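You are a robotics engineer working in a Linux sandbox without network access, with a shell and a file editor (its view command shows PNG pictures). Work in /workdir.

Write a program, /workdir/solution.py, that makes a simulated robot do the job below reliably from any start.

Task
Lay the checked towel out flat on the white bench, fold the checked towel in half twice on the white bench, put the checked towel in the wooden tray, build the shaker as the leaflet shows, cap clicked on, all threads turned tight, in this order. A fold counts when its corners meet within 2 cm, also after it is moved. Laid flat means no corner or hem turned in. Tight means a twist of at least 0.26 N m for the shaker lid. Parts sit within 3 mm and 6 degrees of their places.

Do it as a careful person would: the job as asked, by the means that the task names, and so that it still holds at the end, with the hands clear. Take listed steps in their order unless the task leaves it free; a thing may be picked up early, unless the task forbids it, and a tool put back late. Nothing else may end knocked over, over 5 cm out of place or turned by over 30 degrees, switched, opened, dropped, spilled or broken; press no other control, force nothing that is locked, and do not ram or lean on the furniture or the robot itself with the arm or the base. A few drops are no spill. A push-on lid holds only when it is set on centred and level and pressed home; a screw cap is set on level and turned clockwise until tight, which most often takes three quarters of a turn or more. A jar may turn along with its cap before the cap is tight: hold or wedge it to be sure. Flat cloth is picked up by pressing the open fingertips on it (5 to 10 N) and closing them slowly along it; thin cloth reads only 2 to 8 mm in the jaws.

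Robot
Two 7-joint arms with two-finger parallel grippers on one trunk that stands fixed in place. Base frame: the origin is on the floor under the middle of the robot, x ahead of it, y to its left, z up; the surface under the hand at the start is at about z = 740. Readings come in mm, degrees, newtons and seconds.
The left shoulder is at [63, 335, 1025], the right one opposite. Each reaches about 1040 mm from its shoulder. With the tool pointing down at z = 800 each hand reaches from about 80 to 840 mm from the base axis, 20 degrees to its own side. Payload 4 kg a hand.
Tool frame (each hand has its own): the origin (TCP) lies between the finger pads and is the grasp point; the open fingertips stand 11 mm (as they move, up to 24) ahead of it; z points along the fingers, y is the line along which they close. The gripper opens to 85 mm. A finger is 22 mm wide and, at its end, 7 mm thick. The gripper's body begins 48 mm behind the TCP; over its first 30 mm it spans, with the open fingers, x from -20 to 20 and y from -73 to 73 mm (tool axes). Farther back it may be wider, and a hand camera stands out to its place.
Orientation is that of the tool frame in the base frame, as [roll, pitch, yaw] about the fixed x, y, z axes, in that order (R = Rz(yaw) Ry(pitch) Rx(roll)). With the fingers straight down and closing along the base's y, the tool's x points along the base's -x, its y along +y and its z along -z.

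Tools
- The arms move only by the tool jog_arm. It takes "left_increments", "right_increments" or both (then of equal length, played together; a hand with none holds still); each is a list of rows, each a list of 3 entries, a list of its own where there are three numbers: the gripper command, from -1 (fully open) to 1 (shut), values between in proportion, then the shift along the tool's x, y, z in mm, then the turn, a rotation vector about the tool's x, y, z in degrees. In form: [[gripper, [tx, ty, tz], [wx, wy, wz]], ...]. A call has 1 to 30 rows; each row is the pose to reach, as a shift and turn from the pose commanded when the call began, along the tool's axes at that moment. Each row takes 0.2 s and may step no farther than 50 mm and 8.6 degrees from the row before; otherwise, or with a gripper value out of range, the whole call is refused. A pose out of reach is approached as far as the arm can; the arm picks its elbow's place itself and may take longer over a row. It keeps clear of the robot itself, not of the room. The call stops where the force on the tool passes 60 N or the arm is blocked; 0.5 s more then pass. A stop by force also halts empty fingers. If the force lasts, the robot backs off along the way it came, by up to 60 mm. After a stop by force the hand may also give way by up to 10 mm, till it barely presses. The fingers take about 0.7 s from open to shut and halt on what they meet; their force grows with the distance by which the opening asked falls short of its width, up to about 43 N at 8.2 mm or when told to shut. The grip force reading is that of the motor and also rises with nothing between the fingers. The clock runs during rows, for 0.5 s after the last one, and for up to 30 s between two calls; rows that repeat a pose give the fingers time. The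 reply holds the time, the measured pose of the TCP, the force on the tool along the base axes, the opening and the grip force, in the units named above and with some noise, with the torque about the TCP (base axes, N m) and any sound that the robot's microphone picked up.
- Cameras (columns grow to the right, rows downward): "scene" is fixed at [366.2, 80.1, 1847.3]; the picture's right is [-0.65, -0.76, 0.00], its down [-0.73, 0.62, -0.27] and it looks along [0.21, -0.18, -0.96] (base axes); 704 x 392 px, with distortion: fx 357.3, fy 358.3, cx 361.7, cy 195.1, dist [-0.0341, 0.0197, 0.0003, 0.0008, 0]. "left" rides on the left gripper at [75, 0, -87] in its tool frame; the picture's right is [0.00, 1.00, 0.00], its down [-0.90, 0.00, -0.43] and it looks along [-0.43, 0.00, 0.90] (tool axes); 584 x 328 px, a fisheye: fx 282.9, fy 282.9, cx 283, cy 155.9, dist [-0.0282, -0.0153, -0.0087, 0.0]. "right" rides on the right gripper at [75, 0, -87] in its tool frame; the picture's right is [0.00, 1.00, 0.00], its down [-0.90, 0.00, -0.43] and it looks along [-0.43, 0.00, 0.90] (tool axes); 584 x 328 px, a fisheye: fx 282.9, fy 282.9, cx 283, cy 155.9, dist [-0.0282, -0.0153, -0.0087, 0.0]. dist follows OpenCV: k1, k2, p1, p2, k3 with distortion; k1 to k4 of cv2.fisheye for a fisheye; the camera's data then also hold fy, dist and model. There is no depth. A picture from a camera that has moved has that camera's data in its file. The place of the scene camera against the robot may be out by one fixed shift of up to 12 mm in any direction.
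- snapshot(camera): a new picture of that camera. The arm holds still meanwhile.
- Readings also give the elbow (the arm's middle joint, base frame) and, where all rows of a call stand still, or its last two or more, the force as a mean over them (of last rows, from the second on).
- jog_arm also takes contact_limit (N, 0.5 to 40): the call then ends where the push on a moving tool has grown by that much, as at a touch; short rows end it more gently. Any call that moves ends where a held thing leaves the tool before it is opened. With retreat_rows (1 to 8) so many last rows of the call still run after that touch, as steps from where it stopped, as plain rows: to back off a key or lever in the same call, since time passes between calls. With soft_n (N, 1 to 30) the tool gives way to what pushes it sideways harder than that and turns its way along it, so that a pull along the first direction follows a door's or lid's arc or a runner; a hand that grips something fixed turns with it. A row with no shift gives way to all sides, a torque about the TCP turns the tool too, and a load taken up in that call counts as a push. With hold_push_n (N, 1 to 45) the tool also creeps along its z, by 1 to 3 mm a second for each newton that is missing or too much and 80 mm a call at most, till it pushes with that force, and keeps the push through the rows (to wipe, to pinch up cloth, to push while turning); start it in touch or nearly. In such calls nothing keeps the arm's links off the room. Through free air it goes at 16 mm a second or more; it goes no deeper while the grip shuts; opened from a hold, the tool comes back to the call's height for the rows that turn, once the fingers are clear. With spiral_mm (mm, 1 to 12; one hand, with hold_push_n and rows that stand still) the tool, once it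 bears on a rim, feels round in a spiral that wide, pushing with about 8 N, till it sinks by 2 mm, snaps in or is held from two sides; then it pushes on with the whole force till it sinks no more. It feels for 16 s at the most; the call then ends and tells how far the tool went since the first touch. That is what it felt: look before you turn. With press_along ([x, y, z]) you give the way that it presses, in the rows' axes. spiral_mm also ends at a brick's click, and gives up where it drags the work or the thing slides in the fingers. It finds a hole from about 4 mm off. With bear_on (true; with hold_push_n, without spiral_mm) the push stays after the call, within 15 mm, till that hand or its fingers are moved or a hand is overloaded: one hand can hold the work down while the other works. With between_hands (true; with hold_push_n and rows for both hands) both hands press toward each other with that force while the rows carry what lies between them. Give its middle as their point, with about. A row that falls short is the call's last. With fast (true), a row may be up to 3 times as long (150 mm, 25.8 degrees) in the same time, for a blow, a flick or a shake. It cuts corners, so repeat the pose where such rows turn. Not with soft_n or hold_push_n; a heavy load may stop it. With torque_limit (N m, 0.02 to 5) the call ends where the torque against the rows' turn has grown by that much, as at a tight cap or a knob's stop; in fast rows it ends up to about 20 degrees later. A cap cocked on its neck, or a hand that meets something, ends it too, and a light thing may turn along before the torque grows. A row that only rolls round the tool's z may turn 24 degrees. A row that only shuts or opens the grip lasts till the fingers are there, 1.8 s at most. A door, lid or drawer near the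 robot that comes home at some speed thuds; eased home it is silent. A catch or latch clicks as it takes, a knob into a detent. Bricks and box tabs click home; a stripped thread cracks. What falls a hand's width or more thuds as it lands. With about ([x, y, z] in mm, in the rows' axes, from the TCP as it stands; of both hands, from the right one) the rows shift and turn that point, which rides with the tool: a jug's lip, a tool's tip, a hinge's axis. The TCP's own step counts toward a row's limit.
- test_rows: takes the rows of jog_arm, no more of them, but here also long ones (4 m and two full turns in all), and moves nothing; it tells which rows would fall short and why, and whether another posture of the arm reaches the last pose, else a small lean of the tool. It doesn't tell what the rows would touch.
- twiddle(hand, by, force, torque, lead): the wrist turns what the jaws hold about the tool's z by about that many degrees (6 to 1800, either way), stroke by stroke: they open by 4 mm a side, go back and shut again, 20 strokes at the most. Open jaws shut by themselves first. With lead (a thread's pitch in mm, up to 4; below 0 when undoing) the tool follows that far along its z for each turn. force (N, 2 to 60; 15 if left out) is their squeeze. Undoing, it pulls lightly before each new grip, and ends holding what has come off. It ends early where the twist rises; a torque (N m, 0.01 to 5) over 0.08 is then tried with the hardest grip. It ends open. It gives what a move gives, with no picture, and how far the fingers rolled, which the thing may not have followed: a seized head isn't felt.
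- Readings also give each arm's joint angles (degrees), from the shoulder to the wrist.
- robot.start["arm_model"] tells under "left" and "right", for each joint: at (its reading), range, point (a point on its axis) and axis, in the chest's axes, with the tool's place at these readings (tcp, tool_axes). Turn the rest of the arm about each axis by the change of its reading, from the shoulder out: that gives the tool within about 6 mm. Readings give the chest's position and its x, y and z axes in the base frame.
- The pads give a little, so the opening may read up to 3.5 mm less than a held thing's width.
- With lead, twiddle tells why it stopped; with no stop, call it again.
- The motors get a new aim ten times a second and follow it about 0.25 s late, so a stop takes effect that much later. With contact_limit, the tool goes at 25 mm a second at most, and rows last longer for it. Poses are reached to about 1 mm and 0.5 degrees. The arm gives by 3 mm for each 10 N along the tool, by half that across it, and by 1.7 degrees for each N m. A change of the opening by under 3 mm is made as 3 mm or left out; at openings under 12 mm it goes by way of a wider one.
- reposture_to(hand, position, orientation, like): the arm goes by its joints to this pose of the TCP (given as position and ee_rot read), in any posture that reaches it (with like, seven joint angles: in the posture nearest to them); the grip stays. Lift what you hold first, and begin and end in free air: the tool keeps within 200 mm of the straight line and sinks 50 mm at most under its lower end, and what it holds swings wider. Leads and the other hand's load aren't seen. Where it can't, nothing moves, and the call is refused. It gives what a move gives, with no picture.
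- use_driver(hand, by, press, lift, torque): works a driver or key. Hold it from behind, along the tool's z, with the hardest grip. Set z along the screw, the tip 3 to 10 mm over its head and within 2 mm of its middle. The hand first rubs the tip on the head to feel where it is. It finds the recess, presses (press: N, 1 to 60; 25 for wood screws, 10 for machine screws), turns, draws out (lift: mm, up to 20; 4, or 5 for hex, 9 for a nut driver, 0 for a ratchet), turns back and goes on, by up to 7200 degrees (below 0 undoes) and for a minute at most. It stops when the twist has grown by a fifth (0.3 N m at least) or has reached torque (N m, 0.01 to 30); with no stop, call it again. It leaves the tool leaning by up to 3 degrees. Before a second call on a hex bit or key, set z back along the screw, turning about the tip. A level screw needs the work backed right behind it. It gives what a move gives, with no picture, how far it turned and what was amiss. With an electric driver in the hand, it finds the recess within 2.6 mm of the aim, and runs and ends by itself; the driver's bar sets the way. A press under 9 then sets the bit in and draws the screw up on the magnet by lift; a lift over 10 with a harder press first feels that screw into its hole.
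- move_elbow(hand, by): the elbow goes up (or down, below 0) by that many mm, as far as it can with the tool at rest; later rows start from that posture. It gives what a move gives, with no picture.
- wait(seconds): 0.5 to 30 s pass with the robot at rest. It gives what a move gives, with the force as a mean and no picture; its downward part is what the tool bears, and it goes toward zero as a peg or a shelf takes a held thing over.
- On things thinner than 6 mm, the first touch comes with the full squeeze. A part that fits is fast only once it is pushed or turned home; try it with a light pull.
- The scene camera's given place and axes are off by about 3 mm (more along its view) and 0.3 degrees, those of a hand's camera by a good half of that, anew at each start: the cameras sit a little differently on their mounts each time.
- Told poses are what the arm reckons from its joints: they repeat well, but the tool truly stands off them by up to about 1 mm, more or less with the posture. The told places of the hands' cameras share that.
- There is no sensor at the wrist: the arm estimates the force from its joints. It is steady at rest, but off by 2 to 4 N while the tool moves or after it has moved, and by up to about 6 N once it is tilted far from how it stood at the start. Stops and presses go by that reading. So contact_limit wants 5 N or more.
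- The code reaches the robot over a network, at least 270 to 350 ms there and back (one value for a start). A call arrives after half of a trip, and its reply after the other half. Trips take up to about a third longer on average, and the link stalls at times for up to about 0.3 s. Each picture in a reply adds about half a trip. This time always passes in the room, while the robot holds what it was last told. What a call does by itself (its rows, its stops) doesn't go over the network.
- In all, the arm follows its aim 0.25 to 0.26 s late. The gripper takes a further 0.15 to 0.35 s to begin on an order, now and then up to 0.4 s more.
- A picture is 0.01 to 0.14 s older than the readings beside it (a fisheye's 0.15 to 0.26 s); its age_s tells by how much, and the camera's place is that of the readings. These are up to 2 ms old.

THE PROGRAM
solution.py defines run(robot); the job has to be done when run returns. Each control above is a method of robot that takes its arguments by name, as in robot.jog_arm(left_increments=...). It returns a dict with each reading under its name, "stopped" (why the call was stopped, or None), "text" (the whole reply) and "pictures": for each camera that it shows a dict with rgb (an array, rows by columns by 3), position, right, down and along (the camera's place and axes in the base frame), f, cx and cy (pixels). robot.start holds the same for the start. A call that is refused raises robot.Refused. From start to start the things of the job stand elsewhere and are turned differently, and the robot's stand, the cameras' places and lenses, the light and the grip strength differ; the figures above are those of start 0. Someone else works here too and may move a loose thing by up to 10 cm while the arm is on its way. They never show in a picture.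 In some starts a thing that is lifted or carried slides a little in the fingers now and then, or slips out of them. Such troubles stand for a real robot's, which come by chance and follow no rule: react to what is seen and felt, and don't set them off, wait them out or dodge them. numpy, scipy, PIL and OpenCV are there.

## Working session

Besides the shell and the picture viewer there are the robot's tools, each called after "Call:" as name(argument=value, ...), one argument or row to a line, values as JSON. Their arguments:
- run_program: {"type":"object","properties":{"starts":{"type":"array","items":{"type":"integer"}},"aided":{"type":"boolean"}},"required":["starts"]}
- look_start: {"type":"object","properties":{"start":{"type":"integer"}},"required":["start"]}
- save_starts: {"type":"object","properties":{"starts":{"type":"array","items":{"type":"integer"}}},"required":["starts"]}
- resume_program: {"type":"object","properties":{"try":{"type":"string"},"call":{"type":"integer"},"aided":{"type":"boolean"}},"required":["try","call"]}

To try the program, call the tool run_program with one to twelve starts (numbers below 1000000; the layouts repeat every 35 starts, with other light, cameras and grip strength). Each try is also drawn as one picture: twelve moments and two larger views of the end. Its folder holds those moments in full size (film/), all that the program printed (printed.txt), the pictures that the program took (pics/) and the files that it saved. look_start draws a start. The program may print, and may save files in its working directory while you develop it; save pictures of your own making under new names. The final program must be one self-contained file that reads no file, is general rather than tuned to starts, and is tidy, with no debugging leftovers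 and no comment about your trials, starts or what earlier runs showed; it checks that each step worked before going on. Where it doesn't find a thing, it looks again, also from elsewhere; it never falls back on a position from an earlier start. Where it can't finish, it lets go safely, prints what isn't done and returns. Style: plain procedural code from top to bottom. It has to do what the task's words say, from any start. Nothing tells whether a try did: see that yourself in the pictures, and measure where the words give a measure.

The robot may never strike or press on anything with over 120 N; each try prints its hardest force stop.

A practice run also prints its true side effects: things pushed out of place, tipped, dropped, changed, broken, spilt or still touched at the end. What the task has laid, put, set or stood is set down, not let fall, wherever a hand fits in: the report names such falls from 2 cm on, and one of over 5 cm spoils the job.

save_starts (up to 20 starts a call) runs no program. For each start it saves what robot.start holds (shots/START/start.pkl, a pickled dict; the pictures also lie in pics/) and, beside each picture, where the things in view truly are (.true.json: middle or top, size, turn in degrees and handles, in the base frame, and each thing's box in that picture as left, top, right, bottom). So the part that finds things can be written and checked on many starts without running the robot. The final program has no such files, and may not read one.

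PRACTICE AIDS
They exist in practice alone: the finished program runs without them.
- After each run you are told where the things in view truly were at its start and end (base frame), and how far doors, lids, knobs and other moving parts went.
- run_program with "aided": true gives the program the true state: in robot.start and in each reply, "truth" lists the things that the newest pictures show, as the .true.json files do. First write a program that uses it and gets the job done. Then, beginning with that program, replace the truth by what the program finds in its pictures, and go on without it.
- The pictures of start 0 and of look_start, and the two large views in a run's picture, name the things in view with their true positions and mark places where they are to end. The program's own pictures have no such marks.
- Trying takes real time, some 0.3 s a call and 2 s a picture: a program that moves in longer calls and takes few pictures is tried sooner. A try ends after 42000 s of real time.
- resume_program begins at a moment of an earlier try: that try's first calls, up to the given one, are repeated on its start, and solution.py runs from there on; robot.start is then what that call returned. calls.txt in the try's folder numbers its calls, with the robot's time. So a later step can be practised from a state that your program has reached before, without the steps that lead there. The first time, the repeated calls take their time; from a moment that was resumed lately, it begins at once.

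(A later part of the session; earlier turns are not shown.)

View /tmp/v.png

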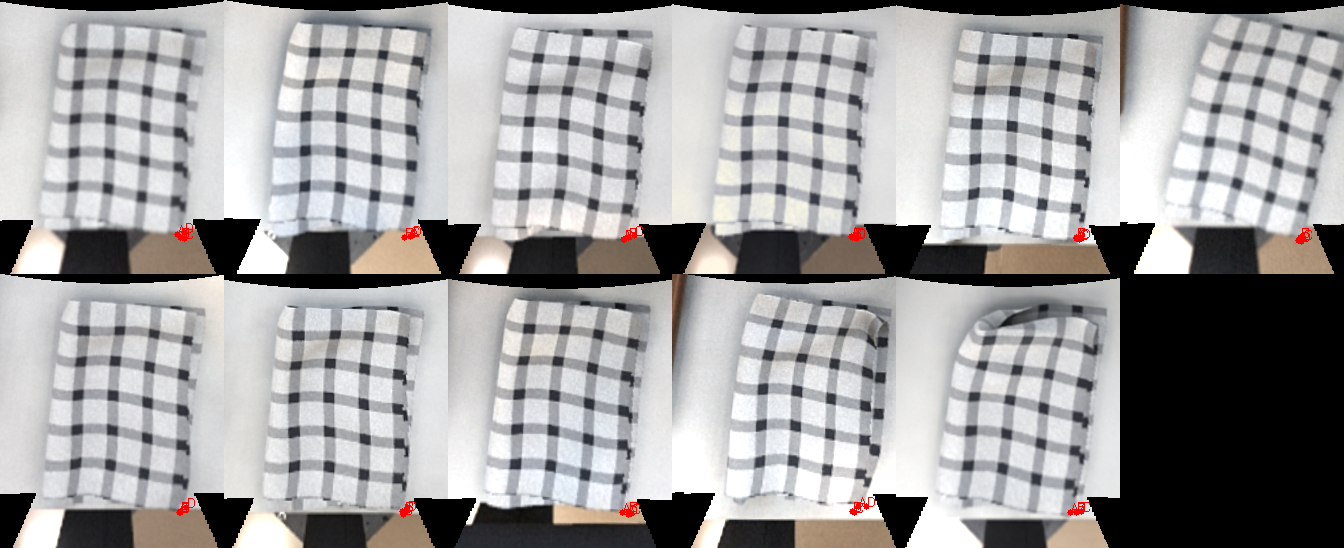

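```bash
cd /workdir; ls; wc -l src/*.py; ls runs | tail -30
```

```text
base.py
build.py
c2.py
c3.py
c4.py
cloth.py
ds.py
ed.py
elb.py
eyes.py
eyes2.py
final_035.py
ld.py
lg.sh
lg2.sh
lib0.py
mkwhich.py
mock.py
mock2.py
mont.py
old_solution_029.py
ov.py
ov2.py
pics
pv.py
runs
see.py
sh.py
shl.sh
shots
sm.py
sm2.py
sm3.py
solution.py
src
start0
t1.py
t10.py
t11.py
t12.py
t13.py
t14.py
t15.py
t16.py
t17.py
t18.py
t19.py
t2.py
t20.py
t21.py
t3.py
t4.py
t5.py
t6.py
t7.py
t8.py
t9.py
tc.py
vt.py
vt1.py
vt2.py
vt3.py
vt4.py
vt5.py
vt6.py
which.py
  240 src/a_motion.py
  392 src/b_eyes.py
  590 src/c_towel.py
  546 src/d_shaker.py
    3 src/variants.py
  153 src/z_dev.py
 1924 total
046_start23
046_start27
046_start28
046_start3
046_start33
046_start9
047_start1
047_start10
047_start11
047_start12
047_start13
047_start27
047_start30
047_start4
047_start5
047_start6
047_start7
047_start8
048_start0
048_start1
048_start12
048_start13
048_start18
048_start20
048_start24
048_start34
048_start5
048_start6
048_start8
048_start9
```

```bash
cd /workdir; cat src/a_motion.py src/b_eyes.py
```

```text
"""Lays the towel flat, folds it twice, puts it in the tray and builds the shaker. Units: mm, degrees, newtons."""
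import math
import re

import cv2
import numpy as np
from scipy.optimize import least_squares, minimize
from scipy.spatial.transform import Rotation

TOP = 740.0
UP = np.array([0.0, 0.0, 1.0])
HANDS = ("left", "right")
SHOULDER = {"left": np.array([63.0, 335.0, 1025.0]), "right": np.array([63.0, -335.0, 1025.0])}
UPRIGHT = (0, 0, 0)

now = {}    # the robot, its last reply, what it has heard, and the opening last asked of each hand
aim = {}    # the yaw and tilt with which each hand carries the cloth
scene = {}  # what the cameras have found


class Trouble(Exception):
    """A step has not worked."""


# ---------------------------------------------------------------- geometry

def unit(v):
    return np.array(v, float) / np.linalg.norm(v)


def heading(angle):
    return np.array([math.cos(math.radians(angle)), math.sin(math.radians(angle)), 0.0])


def bearing(v):
    return math.degrees(math.atan2(v[1], v[0]))


def left_of(v):
    return np.array([-v[1], v[0]])


def turn(vector):
    return Rotation.from_rotvec(np.asarray(vector, float), degrees=True).as_matrix()


def turn_vector(r):
    return Rotation.from_matrix(r).as_rotvec(degrees=True)


def down(yaw):
    """Fingers straight down, with the hand's camera on the side that yaw points to."""
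    return turn(UP * yaw) @ np.diag([1.0, -1.0, -1.0])


def yaw_across(direction, near):
    """The yaw nearest to near at which the fingers close along this direction."""
    return (bearing(direction) - near) % 180 - 90 + near


def tip_reach(opening):
    """How far the fingertips stand ahead of the TCP."""
    return math.sqrt(57 ** 2 - (opening / 2 - 5.5) ** 2) - 33


def wrist_span(hand, p, r):
    return np.linalg.norm(p - 309.5 * r[:, 2] - SHOULDER[hand])


def lean(hand, p, yaw, tilt=UPRIGHT, nearest=290):
    """Fingers down and tilted as asked, leant further where the wrist would be too far from the shoulder or too near."""
    axis, r, angle = heading(bearing(p - SHOULDER[hand]) - 90), turn(tilt) @ down(yaw), 0.0
    while wrist_span(hand, p, turn(axis * angle) @ r) > 720 and angle < 75:
        angle += 0.5
    while wrist_span(hand, p, turn(axis * angle) @ r) < nearest and angle > -45:
        angle -= 0.5
    return turn(axis * angle) @ r


def by_tips(hand, tips, yaw, tilt=UPRIGHT, opening=0):
    """The pose that has the point between the fingertips at tips."""
    r = lean(hand, tips + 24 * UP, yaw, tilt)
    return tips - tip_reach(opening) * r[:, 2], r, opening


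def by_finger(point, r, opening, side):
    """The pose that has the tip of one finger at this point; the other lies to this side along the tool's y."""
    return point - r[:, 2] * tip_reach(opening) + side * r[:, 1] * opening / 2, r, opening


def level_tilt(hand, tips, yaw):
    """The least tilt with which the hand reaches this place while its two fingertips stay level."""
    tilts = [heading(yaw + 90) * angle for angle in sorted(range(-15, 16), key=abs)]
    return next((tilt for tilt in tilts if wrist_span(hand, tips + 24 * UP, turn(tilt) @ down(yaw)) < 719), UPRIGHT)


def rolled(hand, tips, roll, least_pitch=0):
    """Fingers closing sideways and pointing to the left by roll."""
    for pitch in np.arange(least_pitch, 30.5, 0.5):
        tilt = turn([roll, 0, 0]) @ turn([0, pitch, 0])
        r = tilt @ down(0)
        if wrist_span(hand, tips - 24 * r[:, 2], r) >= 262:
            break
    return lean(hand, tips + 24 * UP, 0, turn_vector(tilt), 240)


def line(p0, r0, p, r, opening, step=45, count=1):
    """The poses along a straight way, in at least count rows."""
    w = turn_vector(r @ r0.T)
    count = max(count, math.ceil(np.linalg.norm(p - p0) / step), math.ceil(np.linalg.norm(w) / 7.5))
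    return [(p0 + (p - p0) * k / count, turn(w * k / count) @ r0, opening) for k in range(1, count + 1)]


def jaws_first(path):
    """The fingers follow an order later than the arm does, so they get theirs two rows early."""
    return [(p, r, later[2]) for (p, r, _), later in zip(path, path[2:] + path[-1:] * 2)]


def tool_pose(hand, angles):
    model = now["robot"].start["arm_model"][hand]
    r, p = np.eye(3), np.array(now["robot"].start["chest position"], float)
    for axis, point, at, angle in zip(model["axis"], model["point"], model["at"], angles):
        step = turn(unit(axis) * (angle - at))
        p, r = p + r @ (point - step @ point), r @ step
    return r @ model["tcp"] + p, r @ np.array(model["tool_axes"]).T


def upright_posture(hand, p, r):
    """Joint angles for this pose with the elbow up."""
    model = now["robot"].start["arm_model"][hand]
    limits = np.array(model["range"])

    def miss(angles):
        position, orientation = tool_pose(hand, angles)
        return np.r_[position - p, 5 * turn_vector(orientation @ r.T), 0.05 * angles[2]]
    best = None
    for roll in (0, 110, -110):
        first = [bearing(p - SHOULDER[hand]) * model["axis"][0][2], 25, 0, 85, 0, 70, roll]
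        fit = least_squares(miss, first, bounds=(limits[:, 0] + 3, limits[:, 1] - 3), max_nfev=40)
        if best is None or fit.cost < best.cost - 0.1:
            best = fit
        if best.cost < 0.05:
            break
    return best.x


# ---------------------------------------------------------------- readings and motion

def pos(hand):
    return np.array(now["reply"][hand + "_position"], float)


def rot(hand):
    return Rotation.from_euler("xyz", now["reply"][hand + "_ee_rot"], degrees=True).as_matrix()


def tip(hand, opening=0):
    return pos(hand) + tip_reach(opening) * rot(hand)[:, 2]


def gap(hand):
    return now["reply"][hand + "_finger_gap"]


def here(hand, opening, shift=(0, 0, 0)):
    return pos(hand) + shift, rot(hand), opening


def call(control, **arguments):
    """Runs one of the robot's controls, and gives the reason why it stopped, or an empty text."""
    now["reply"] = reply = getattr(now["robot"], control)(**arguments)
    log_reply(control, arguments, reply)  #dev
    now["heard"] += "".join(re.findall(r"heard:.*", reply["text"]))
    stopped = reply["stopped"] or ""
    if "blocked" in stopped or "passed its limit" in stopped:
        raise Trouble("an arm met something on its way")
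    return stopped


def rows_to(hand, path):
    p0, r0 = pos(hand), rot(hand)
    return [[float(np.clip(1 - opening / 42.5, -1, 1)), (r0.T @ (p - p0)).tolist(), turn_vector(r0.T @ r).tolist()]
            for p, r, opening in path]


def play(paths, **options):
    """Takes one hand or both through lists of (position, orientation, opening). Gives the reason for a stop."""
    fine = {hand: [here(hand, 0)] for hand in paths}
    for poses in zip(*paths.values()):
        count = max(len(line(*fine[hand][-1][:2], *pose, 48)) for hand, pose in zip(paths, poses))
        for hand, pose in zip(paths, poses):
            fine[hand] += line(*fine[hand][-1][:2], *pose, 48, count)
    stopped = call("jog_arm", **{hand + "_increments": rows_to(hand, path[1:31]) for hand, path in fine.items()}, **options)
    now.update({hand: path[:31][-1][2] for hand, path in fine.items()})
    done = int(re.search(r"row (\d+)|$", stopped)[1] or 30)
    still_held = "left the tool" in stopped and all(gap(hand) > 0.4 for hand in paths)
    rest = {hand: path[done + 1:] for hand, path in fine.items() if path[done + 1:]}
    if stopped and not still_held:
        return stopped
    return play(rest, **options) if rest else ""


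def move(hand, p, r=None, opening=None, step=45, **options):
    r, opening = rot(hand) if r is None else r, now[hand] if opening is None else opening
    return play({hand: line(pos(hand), rot(hand), np.array(p, float), r, opening, step)}, **options)


def glide(goals):
    """Straight ways for one hand or both, ending together."""
    play({hand: [goal] for hand, goal in goals.items()})


def swing(hand, p, r):
    """Goes to a pose by the joints, and ends with the elbow up."""
    p = np.array(p, float)
    try:
        call("reposture_to", hand=hand, position=p.tolist(), like=upright_posture(hand, p, r).tolist(),
             orientation=Rotation.from_matrix(r).as_euler("xyz", degrees=True).tolist())
    except now["robot"].Refused:
        log("    >> REFUSED swing", hand, p.round())  #dev
        move(hand, p, r)


def jaws(hand, opening):
    play({hand: [here(hand, opening)]})


def sink(hand, z, limit=6):
    """Goes gently down to this height. Tells whether it touched something on the way."""
    return "changed by" in move(hand, np.r_[pos(hand)[:2], z], step=2.5, contact_limit=limit)


def bear(paths, newtons, **options):
    """Presses with this force over and above what the hands read in free air."""
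    idle = np.mean([now["reply"][hand + "_force"][2] for hand in paths])
    return play(paths, hold_push_n=float(np.clip(newtons + idle, max(4, newtons - 3), min(45, newtons + 8))), **options)


def downward(hand):
    return (-rot(hand)[2]).tolist()


# ---------------------------------------------------------------- pictures

PITCH = 39.0  # of the towel's checks


def bent(pic, angle):
    """Distance from the picture's centre, in focal lengths, of a ray at this angle to the camera's axis."""
    k = pic["dist"]
    return angle * (1 + k[0] * angle ** 2 + k[1] * angle ** 4 + k[2] * angle ** 6 + k[3] * angle ** 8)


def project(pic, points):
    d = np.asarray(points, float) - pic["position"]
    x, y, z = d @ np.array(pic["right"]), d @ np.array(pic["down"]), d @ np.array(pic["along"])
    r = np.hypot(x, y) + 1e-9
    scale = bent(pic, np.minimum(np.arctan2(r, z), 1.3)) / r
    return np.stack([pic["cx"] + pic["f"] * scale * x, pic["cy"] + pic["fy"] * scale * y], -1)


def prepared(pic, opening):
    """A hand camera's picture with the bench scaled to white, and with the pixels that the fingers leave free."""
    rgb = pic["rgb"].astype(np.float32)
    middle = rgb[:190, 70:-70].reshape(-1, 3)
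    low, high = np.percentile(middle.min(1), (55, 92))
    white = np.median(middle[(middle.min(1) >= low) & (middle.min(1) <= high)], 0)
    y, x = np.indices(rgb.shape[:2])
    x, y = (x - pic["cx"]) / pic["f"], (y - pic["cy"]) / pic["fy"]
    angles = np.linspace(0, 1.3, 100)
    angle = np.interp(np.hypot(x, y), bent(pic, angles), angles)
    z = np.hypot(x, y) / np.tan(angle + 1e-9) + 1e-9
    back = np.maximum(0.90 * y + 0.43 * z, 1e-6)
    ahead = 64 * (0.90 * z - 0.43 * y) / back - 87
    aside = abs(x) / back
    finger = (86 * aside > opening / 2 - 4) & ((64 * aside < opening / 2 + 14) | (ahead < -14))
    hidden = (ahead < -38) | (ahead < tip_reach(opening) + 3) & finger
    return dict(pic, rgb=rgb / white, free=~hidden & (angle < 0.98))


def snap(hand):
    reply = now["robot"].snapshot(camera=hand)
    log_snap(hand, reply)  #dev
    return prepared(reply["pictures"][hand], gap(hand))


def sample(pic, points, image=None):
    """The picture's values at a grid of points; nan where it does not show them."""
    uv = project(pic, points).astype(np.float32)
    image = (pic["rgb"] if image is None else image).astype(np.float32)
    image[~pic["free"]] = math.nan
    return cv2.remap(image, uv[..., 0], uv[..., 1], cv2.INTER_LINEAR, borderValue=(math.nan,) * 3)


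def grid(centre, half, z, step):
    a = np.arange(-half, half + step / 2, step)
    x, y = np.meshgrid(centre[0] + a, centre[1] + a, indexing="ij")
    return np.stack([x, y, np.full_like(x, z)], -1)


def disc(mm, step=2.0):
    n = int(mm / step) | 1
    return cv2.getStructuringElement(cv2.MORPH_ELLIPSE, (n, n))


def ramp(v, low, high):
    return np.clip((v - low) / (high - low), 0, 1).astype(np.float32)


def hue(pic, name):
    """How much each pixel has the colour of a thing, from 0 to 1."""
    rgb = cv2.GaussianBlur(pic["rgb"], (0, 0), 0.7)
    r, g, b = np.moveaxis(rgb / (rgb.sum(-1, keepdims=True) + 0.15), -1, 0)
    if name == "cap":
        return ramp(g - b, 0.06, 0.2) * ramp(g - r, 0.0, 0.04)
    if name == "ring":
        return cv2.morphologyEx(ramp(r - b, 0.08, 0.3) * ramp(r - g, 0.04, 0.14), cv2.MORPH_TOPHAT, disc(44))
    if name == "lid":
        return ramp(b - r, 0.08, 0.2) * ramp(b - g, 0.04, 0.1)
    if name == "bottle":
        return ramp(np.minimum(g, b) - r, 0.02, 0.06) * ramp(g - b, -0.07, -0.04)
    if name == "tray":
        return ramp(r - b, 0.08, 0.16) * ramp(g - b, 0.0, 0.03)
    plain = 1 - ramp(np.ptp(rgb, axis=-1) / (rgb.mean(-1) + 0.1), 0.25, 0.45)
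    if name == "strainer":
        return np.log(rgb.mean(-1) + 0.1) * plain
    grey = np.log(rgb.mean(-1) + 0.1)
    return np.minimum(abs(grey - cv2.medianBlur(grey, 5)) + abs(grey - cv2.GaussianBlur(grey, (0, 0), 2)) / 2, 0.15) * cv2.erode(plain, disc(14)) / 0.15


def band(inner, outer, step, reach):
    r = np.linalg.norm(grid((0, 0), reach, 0, step), axis=-1)
    k = ramp(r, inner - step / 2, inner + step / 2) ** (inner > 0) * (1 - ramp(r, outer - step / 2, outer + step / 2))
    return k / k.sum()


LOOKS = {"ball": (19, (9, 18), (23, 28), 0.2), "strainer": (22, (20, 25), (8, 17), 0.45), "ring": (6, (26, 30), (14, 23), 0.3),
         "lid": (14, (0, 29), (33, 39), 0.5), "cap": (10, (0, 13), (16, 21), 0.5)}


def spot(pic, name, centre, half, foot=TOP + 4, allowed=None):
    """The best match of a small part in a picture: its place and how clear it is (1 is the least that counts)."""
    height, inside, outside, least = LOOKS[name]
    points = grid(centre, half + 42, foot + height, 1.5)
    like = sample(pic, points, hue(pic, name))
    seen = np.isfinite(like).astype(np.float32)
    plus, minus = band(*inside, 1.5, 42), band(*outside, 1.5, 42)
    mean = lambda image, kernel: cv2.filter2D(image, -1, kernel, borderType=cv2.BORDER_CONSTANT)
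    like = np.nan_to_num(like)
    score = mean(like, plus) / (mean(seen, plus) + 1e-6) - mean(like, minus) / (mean(seen, minus) + 1e-6)
    good = (mean(seen, plus) > 0.9) & (mean(seen, minus) > 0.7) & (np.linalg.norm(points[..., :2] - centre[:2], axis=-1) < half)
    if allowed:
        good &= allowed(points)
    score = np.where(good, score, 0)
    i, j = np.unravel_index(score.argmax(), score.shape)
    near = np.linalg.norm(points - points[i, j], axis=-1) < 7
    weight = np.maximum(score[near] - 0.85 * score[i, j], 0) + 1e-9
    return weight @ points[near][:, :2] / weight.sum(), score[i, j] / least


def loop_heading(pic, centre, z):
    """The direction in which the ring's loop stands out."""
    turns = np.arange(0, 360, 5)
    like = sample(pic, np.array([[np.r_[centre, z] + r * heading(a) for r in range(36, 56, 2)] for a in turns]), hue(pic, "ring"))
    return bearing(np.nansum(like, 1) @ np.array([heading(a) for a in turns]))


def cap_pose(pic, centre):
    """The cap's tilt and the heading of its axis: 90 where its outline is square, 180 where its dark hollow shows."""
    points = grid(centre, 24, TOP + 14, 0.5)
    green = np.float32(points[sample(pic, points, hue(pic, "cap")) > 0.5][:, :2])
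    _, (first, second), angle = cv2.minAreaRect(green)
    shades = sample(pic, np.array([[np.r_[centre, TOP + 20] + r * heading(a) for a in range(0, 360, 15)] for r in (5, 11.5)]))
    inner, rim = np.median(shades[..., 1], 1)
    log("    >> cap pose", round(len(green) / 4 / (first + 0.5) / (second + 0.5), 2), round(first, 1), round(second, 1), round(angle), round(float(inner / rim), 2))  #dev
    if len(green) / 4 > 0.84 * (first + 0.5) * (second + 0.5):
        return 90, (angle + 90 * (first < second)) % 180 - 90
    return 180 * (inner < 0.6 * rim), 0


def bottle_axis(tilt, az):
    return heading(az) * math.sin(math.radians(tilt)) + UP * math.cos(math.radians(tilt))


def bottle_middle(x, y, tilt):
    return np.array([x, y, TOP + 2 + 75 * math.cos(math.radians(tilt)) + 29 * math.sin(math.radians(tilt))])


def bottle_misfit(views, x, y, tilt, az):
    """How badly the outline of a bottle in this pose matches the teal in the pictures: -1 is a perfect match."""
    axis, side = bottle_axis(tilt, az), heading(az + 90)
    angles = np.linspace(0, 2 * math.pi, 24, endpoint=False)[:, None]
    circle = np.cos(angles) * side + np.sin(angles) * np.cross(axis, side)
    shell = bottle_middle(x, y, tilt) + np.vstack([r * circle + along * axis for along, r in ((-75, 29), (50, 29), (75, 26.5))])
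    gain = total = 0
    for pic, like in views:
        outline = np.zeros(like.shape, np.uint8)
        cv2.fillConvexPoly(outline, cv2.convexHull(np.int32(project(pic, shell) * 16)), 255, cv2.LINE_AA, 4)
        outline = outline * pic["free"] / np.float32(255)
        gain += np.sum(outline * (2 * like - 1))
        total += like.sum()
    return -gain / max(total, 1)


def bottle_pose(pics, centre, half, allowed):
    """Fits a cylinder to the teal: its middle, its tilt and the heading of its mouth."""
    points = grid(centre, half, TOP + 30, 3.0)
    views, blobs = [], []
    for pic in pics:
        like = hue(pic, "bottle") * pic["free"]
        blob = cv2.morphologyEx(np.uint8(like > 0.5), cv2.MORPH_CLOSE, disc(30))
        count, labels = cv2.connectedComponents(cv2.morphologyEx(blob, cv2.MORPH_OPEN, disc(30)))
        found = [(sample(pic, points, labels == k) > 0.5) & allowed(points) for k in range(1, count)]
        if found and max(map(np.sum, found)) > 150:
            k = np.argmax(list(map(np.sum, found)))
            contours = cv2.findContours(np.uint8(labels == k + 1), cv2.RETR_EXTERNAL, cv2.CHAIN_APPROX_SIMPLE)[0]
            body = cv2.drawContours(np.zeros_like(blob), contours, -1, 1, -1)
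            views.append((pic, np.maximum(like * cv2.dilate(body, disc(14)), cv2.erode(body, disc(10)))))
            blobs.append((pic["position"][:2], points[found[k]][:, :2]))
    if not views:
        return None
    eye, blob = max(blobs, key=lambda b: len(b[1]))
    c = blob.mean(0)
    az = bearing(np.linalg.svd(blob - c, full_matrices=False)[2][0])

    def fit(pose, start, steps):
        f = minimize(lambda v: bottle_misfit(views, *pose(v)), start, method="Nelder-Mead",
                     options=dict(initial_simplex=np.vstack([start, start + np.diag(steps)]), xatol=0.3, fatol=1e-3, maxfev=170))
        return f.fun, pose(f.x)
    fits = [fit(lambda v: (*v, 0, 0), c + (eye - c) * 0.2, (12, 12))]
    if fits[0][0] > -0.88:
        fits += [fit(lambda v: (*v[:2], np.clip(v[2], 50, 90), v[3]), np.r_[c, 80, a], (15, 15, -20, 12)) for a in (az, az + 180)]
    misfit, (x, y, tilt, az) = min(fits)
    middle = bottle_middle(x, y, tilt)
    if tilt > 78:
        ends = np.array([[middle + 20 * UP + heading(az) * way * k for k in range(52, 66)] for way in (1, -1)])
        shade = np.nanmean([np.nanmean(sample(pic, ends), (1, 2)) for pic, _ in views], 0)
        tilt, az = 90, az + 180 * (shade[0] < shade[1])
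    return (middle, tilt, (az + 180) % 360 - 180) if misfit < -0.5 else None


def dark_checks(pic, z):
    """Where the dark squares of the towel's pattern lie."""
    points = grid(np.array(pic["position"]) + 60 * np.array(pic["along"]), 330, z, 2.0)
    grey = sample(pic, points).mean(-1)
    seen = np.isfinite(grey)
    grey = cv2.GaussianBlur(np.where(seen, grey, 0.9), (0, 0), 1.3)
    lows = (grey <= cv2.erode(grey, np.ones((9, 9)))) & (cv2.erode(np.uint8(seen), np.ones((7, 7))) > 0)
    lows[:12] = lows[-12:] = lows[:, :12] = lows[:, -12:] = False
    angles = np.arange(24) * math.pi / 12
    found = []
    for i, j in np.argwhere(lows):
        ring = grey[np.round(i + 8 * np.cos(angles)).astype(int), np.round(j + 8 * np.sin(angles)).astype(int)]
        if grey[i, j] < 0.52 * np.median(ring) and np.percentile(ring, 20) > 1.45 * grey[i, j]:
            weight = np.maximum(0.6 * grey[i, j] + 0.4 * np.percentile(ring, 20) - grey[i - 4:i + 5, j - 4:j + 5], 0)
            found.append(np.tensordot(weight, points[i - 4:i + 5, j - 4:j + 5, :2]) / weight.sum())
    return found


def lattice(pics, z):
    """The largest patch of dark squares in rows and columns: {(row, column): place}, rows counted from the far one, columns from the right."""
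    dots = []
    for pic in pics:
        for p in dark_checks(pic, z):
            twin = [k for k, q in enumerate(dots) if np.linalg.norm(p - q) < 14]
            if twin:
                dots[twin[0]] = (dots[twin[0]] + p) / 2
            else:
                dots.append(p)
    dots = np.array(dots).reshape(-1, 2)
    best, tried = {}, set()
    for seed in range(len(dots)):
        d = dots - dots[seed]
        d = d[abs(np.linalg.norm(d, axis=1) - PITCH) < 5]
        if seed in tried or len(d) != 4:
            continue
        axes = np.array([d[d[:, 0].argmax()], d[d[:, 1].argmax()]])
        if abs(np.linalg.det(axes)) < 0.85 * PITCH ** 2 or axes[0, 0] < 0.85 * PITCH:
            continue
        cells, used, todo = {(0, 0): dots[seed]}, {seed}, [(0, 0)]
        for i, j in todo:
            for step in ((1, 0), (-1, 0), (0, 1), (0, -1)):
                cell = (i + step[0], j + step[1])
                miss = np.linalg.norm(dots - cells[i, j] - step @ axes, axis=1)
                k = miss.argmin()
                if cell not in cells and k not in used and miss[k] < 11:
                    cells[cell] = dots[k]
                    used.add(k)
                    todo.append(cell)
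        tried |= used
        best = max(best, cells, key=len)
    if len(best) < 12:
        return {}
    index = np.array(list(best))
    right = max(range(index[:, 1].min(), index[:, 1].max()), key=lambda j: ((index[:, 1] >= j) & (index[:, 1] < j + 8)).sum() + 2 * (index[:, 1] == j).sum())
    far = max((i for i in index[:, 0] if (index[:, 0] == i).sum() >= 5), default=index[:, 0].max())
    return {(far - i, j - right): p for (i, j), p in best.items() if i <= far and 0 <= j - right < 8}


def check_at(cells, row, column):
    """The place of a square, reckoned from the nearest ones seen, and the towel's two directions there."""
    index, places = np.array(list(cells), float), np.array(list(cells.values()))
    away = abs(index - [row, column]) @ [1, 1.5]
    weight = 1 / (1 + away[:, None] ** 2 / 9)
    axes = np.linalg.lstsq(np.c_[index, np.ones(len(index))] * weight, places * weight, rcond=None)[0][:2]
    k = away.argmin()
    return places[k] + ([row, column] - index[k]) @ axes, -unit(axes[0]), unit(axes[1])


def towel_outline(pics, centre, half):
    """Points of the bench that the towel covers."""
    points = grid(centre, half, TOP + 3, 2.0)
    dots = np.array([p for pic in pics for p in dark_checks(pic, TOP + 3)]).reshape(-1, 2)
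    apart = np.linalg.norm(dots[:, None] - dots, axis=-1)
    dots = dots[(abs(apart - PITCH) < 6).sum(1) >= 2]
    cover = np.zeros(points.shape[:2], np.uint8)
    for i, j in np.int32((dots - points[0, 0, :2]) / 2):
        cv2.circle(cover, (j, i), 15, 1, -1)
    count, labels, stats, _ = cv2.connectedComponentsWithStats(cover)
    if count < 2 or stats[1:, 4].max() < 5000:
        return None
    return points[labels == 1 + stats[1:, 4].argmax()][:, :2]


def line_strength(pics, origin, angle, xs, ys):
    """For lines across the bench at these distances from origin: the share of each that shows an edge."""
    x, y = np.meshgrid(xs, ys, indexing="ij")
    points = np.r_[origin, TOP] + x[..., None] * heading(angle) + y[..., None] * heading(angle + 90)
    shares = []
    for pic in pics:
        shade = cv2.GaussianBlur(np.log(sample(pic, points) + 0.1), (3, 5), 0)
        step = abs(np.gradient(shade, axis=0)).max(-1) / (xs[1] - xs[0])
        seen = np.isfinite(step)
        shares.append((np.where(seen, np.tanh(step / 0.03), 0).sum(1), seen.sum(1)))
    return sum(s[0] for s in shares) / np.maximum(sum(s[1] for s in shares), len(ys) / 2)


def front_edge(pics, y, near, far):
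    """The x of the bench's front edge, between near and far: the last clear edge that runs right across."""
    found = []
    for pic in pics:
        xs = np.arange(near, far, 1.0)
        share = line_strength([pic], (0, y), 0, xs, np.arange(-130, 131, 3.0))
        if share.max() > 0.6:
            k = np.flatnonzero(share > 0.85 * share.max())[-1]
            weight = np.maximum(share - 0.7 * share.max(), 0) * (abs(xs - xs[k]) < 9)
            found.append(weight @ xs / weight.sum())
    return np.mean(found) if found and np.ptp(found) < 12 else None


def leaflet_foot(pics, y, near, far):
    """The first long edge behind the work: a function that gives its x at any y."""
    xs = np.arange(near, far, 2.0)
    turns = np.arange(-24, 25, 1.5)
    share = np.array([line_strength(pics, (0, y) + heading(0)[:2] * near, a, xs - near, np.arange(-150, 151, 5.0)) for a in turns])
    if share.max() < 0.33:
        return lambda at: far + 0 * at
    best = share.max(1).argmax()
    x = xs[np.flatnonzero(share[best] > 0.5 * share.max())[0]]
    a = math.radians(turns[best])
    return lambda at: near + (x - near) / math.cos(a) - math.tan(a) * (at - y)


def tray_pose(pics, centre, edge):
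    """The middle of the tray and the heading of its long side."""
    points = grid(centre, 360, TOP + 20, 4.0)
    likes = np.array([sample(pic, points, hue(pic, "tray")) for pic in pics])
    seen = np.isfinite(likes) & (points[..., 0] > edge + 15)
    like = np.where(seen, 2 * likes - 1, 0).sum(0) / np.maximum(seen.sum(0), 1)
    plate = grid((0, 0), 200, 0, 4.0)
    best = (0,)
    for angle in np.arange(-45, 45, 1.5):
        out = np.maximum(abs(plate @ heading(angle)) - 145, abs(plate @ heading(angle + 90)) - 110)
        kernel = np.clip(-out / 2, -1, 1) * (out < 16) * np.where(out < -16, 0.3, 1)
        score = cv2.filter2D(np.float32(like), -1, np.float32(kernel / abs(kernel).sum()), borderType=cv2.BORDER_CONSTANT)
        i, j = np.unravel_index(score.argmax(), score.shape)
        best = max(best, (score[i, j], angle, i, j))
    return (points[best[2:]][:2], best[1]) if best[0] > 0.3 else None


def hem_reach(pics, cells):
    """How far the stripes run on beyond the far row of squares, column by column."""
    reach = []
    for column in range(8):
        p, u, w = check_at(cells, 0, column)
        points = np.array([[np.r_[p + u * k + w * s, TOP + 3] for s in range(-16, 17, 2)] for k in range(10, 48, 2)])
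        pic = max(pics, key=lambda q: (np.isfinite(sample(q, points)).sum(), -np.linalg.norm(q["position"][:2] - p)))
        grey = sample(pic, points).mean(-1)
        sides = grey[:, -3:].mean(1) if column < 7 else grey[:, :3].mean(1)
        ended = grey[:, 5:12].min(1) > 0.8 * np.minimum(sides, grey[:, :3].mean(1))
        reach.append(8 + 2 * np.argmax(np.r_[ended[:-2] & ended[2:], True]))
    return np.array(reach)


def end_check(pic, guess, along, across, slack=6):
    """The square near guess that lies farthest along and across."""
    dots = [p for p in dark_checks(pic, TOP + 4) if np.linalg.norm(p - guess) < 125]
    paired = [p for p in dots if np.linalg.norm(p - guess) < 75
              and any(abs(np.linalg.norm(p - q) - PITCH) < slack and (p - q) @ along > 30 for q in dots)]
    return max(paired, key=lambda p: p @ (along + across), default=None)


def stripes_end(pic, start, along, outward):
    """How far outward from a line along the towel's side its first cross stripe ends; 0 where that does not show."""
    offsets = np.arange(-18, 22.0)
    points = np.array([[np.r_[start + along * k + outward * s, TOP + 3] for s in offsets] for k in np.arange(0, 60, 1.5)])
    grey = cv2.blur(np.log(sample(pic, points).mean(-1) + 0.05), (1, 3))
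    dips = np.nan_to_num(np.minimum(grey[:-14], grey[14:]) - grey[7:-7]).max(0)
    striped = np.flatnonzero((dips[:-1] > 0.16) & (dips[1:] > 0.16))
    return offsets[striped[-1] + 1] if len(striped) and striped[-1] < len(offsets) - 3 else 0


def side_line(pic, start, along, outward):
    """How far outward from start the thin dark line of the towel's side runs, seen from close by."""
    offsets, best = np.arange(-20, 24, 0.5), (0, 0)
    for slope in np.arange(-0.2, 0.21, 0.04):
        points = np.array([[np.r_[start + along * k + outward * (s + slope * k), TOP + 3] for s in offsets] for k in np.arange(0, 50, 1.5)])
        grey = np.log(sample(pic, points).mean(-1) + 0.05)
        inner, middle, outer = grey[:, :-8], grey[:, 4:-4], grey[:, 8:]
        like = np.clip(np.minimum(inner, outer) - middle, -0.1, 0.1) + 0.3 * np.clip(outer - inner, -0.2, 0.2)
        score = np.nansum(like, 0) / np.maximum(np.isfinite(like).sum(0), 10)
        best = max(best, (score.max(), offsets[4 + score.argmax()]))
    return best[1]


def checks_shift(pics, place, expected):
    """How far the squares about this place have moved from one picture to the other, if that is near what is expected."""
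    before, after = (np.reshape(dark_checks(pic, TOP + 9), (-1, 2)) for pic in pics)
    steps = (after[:, None] - before[np.linalg.norm(before - place, axis=1) < 90]).reshape(-1, 2)
    steps = steps[np.linalg.norm(steps - expected, axis=1) < 18]
    log("    >> shift", np.round(expected), len(steps), np.median(steps, 0).round() if len(steps) else None)  #dev
    return np.median(steps, 0) if len(steps) >= 2 else np.array(expected)
```

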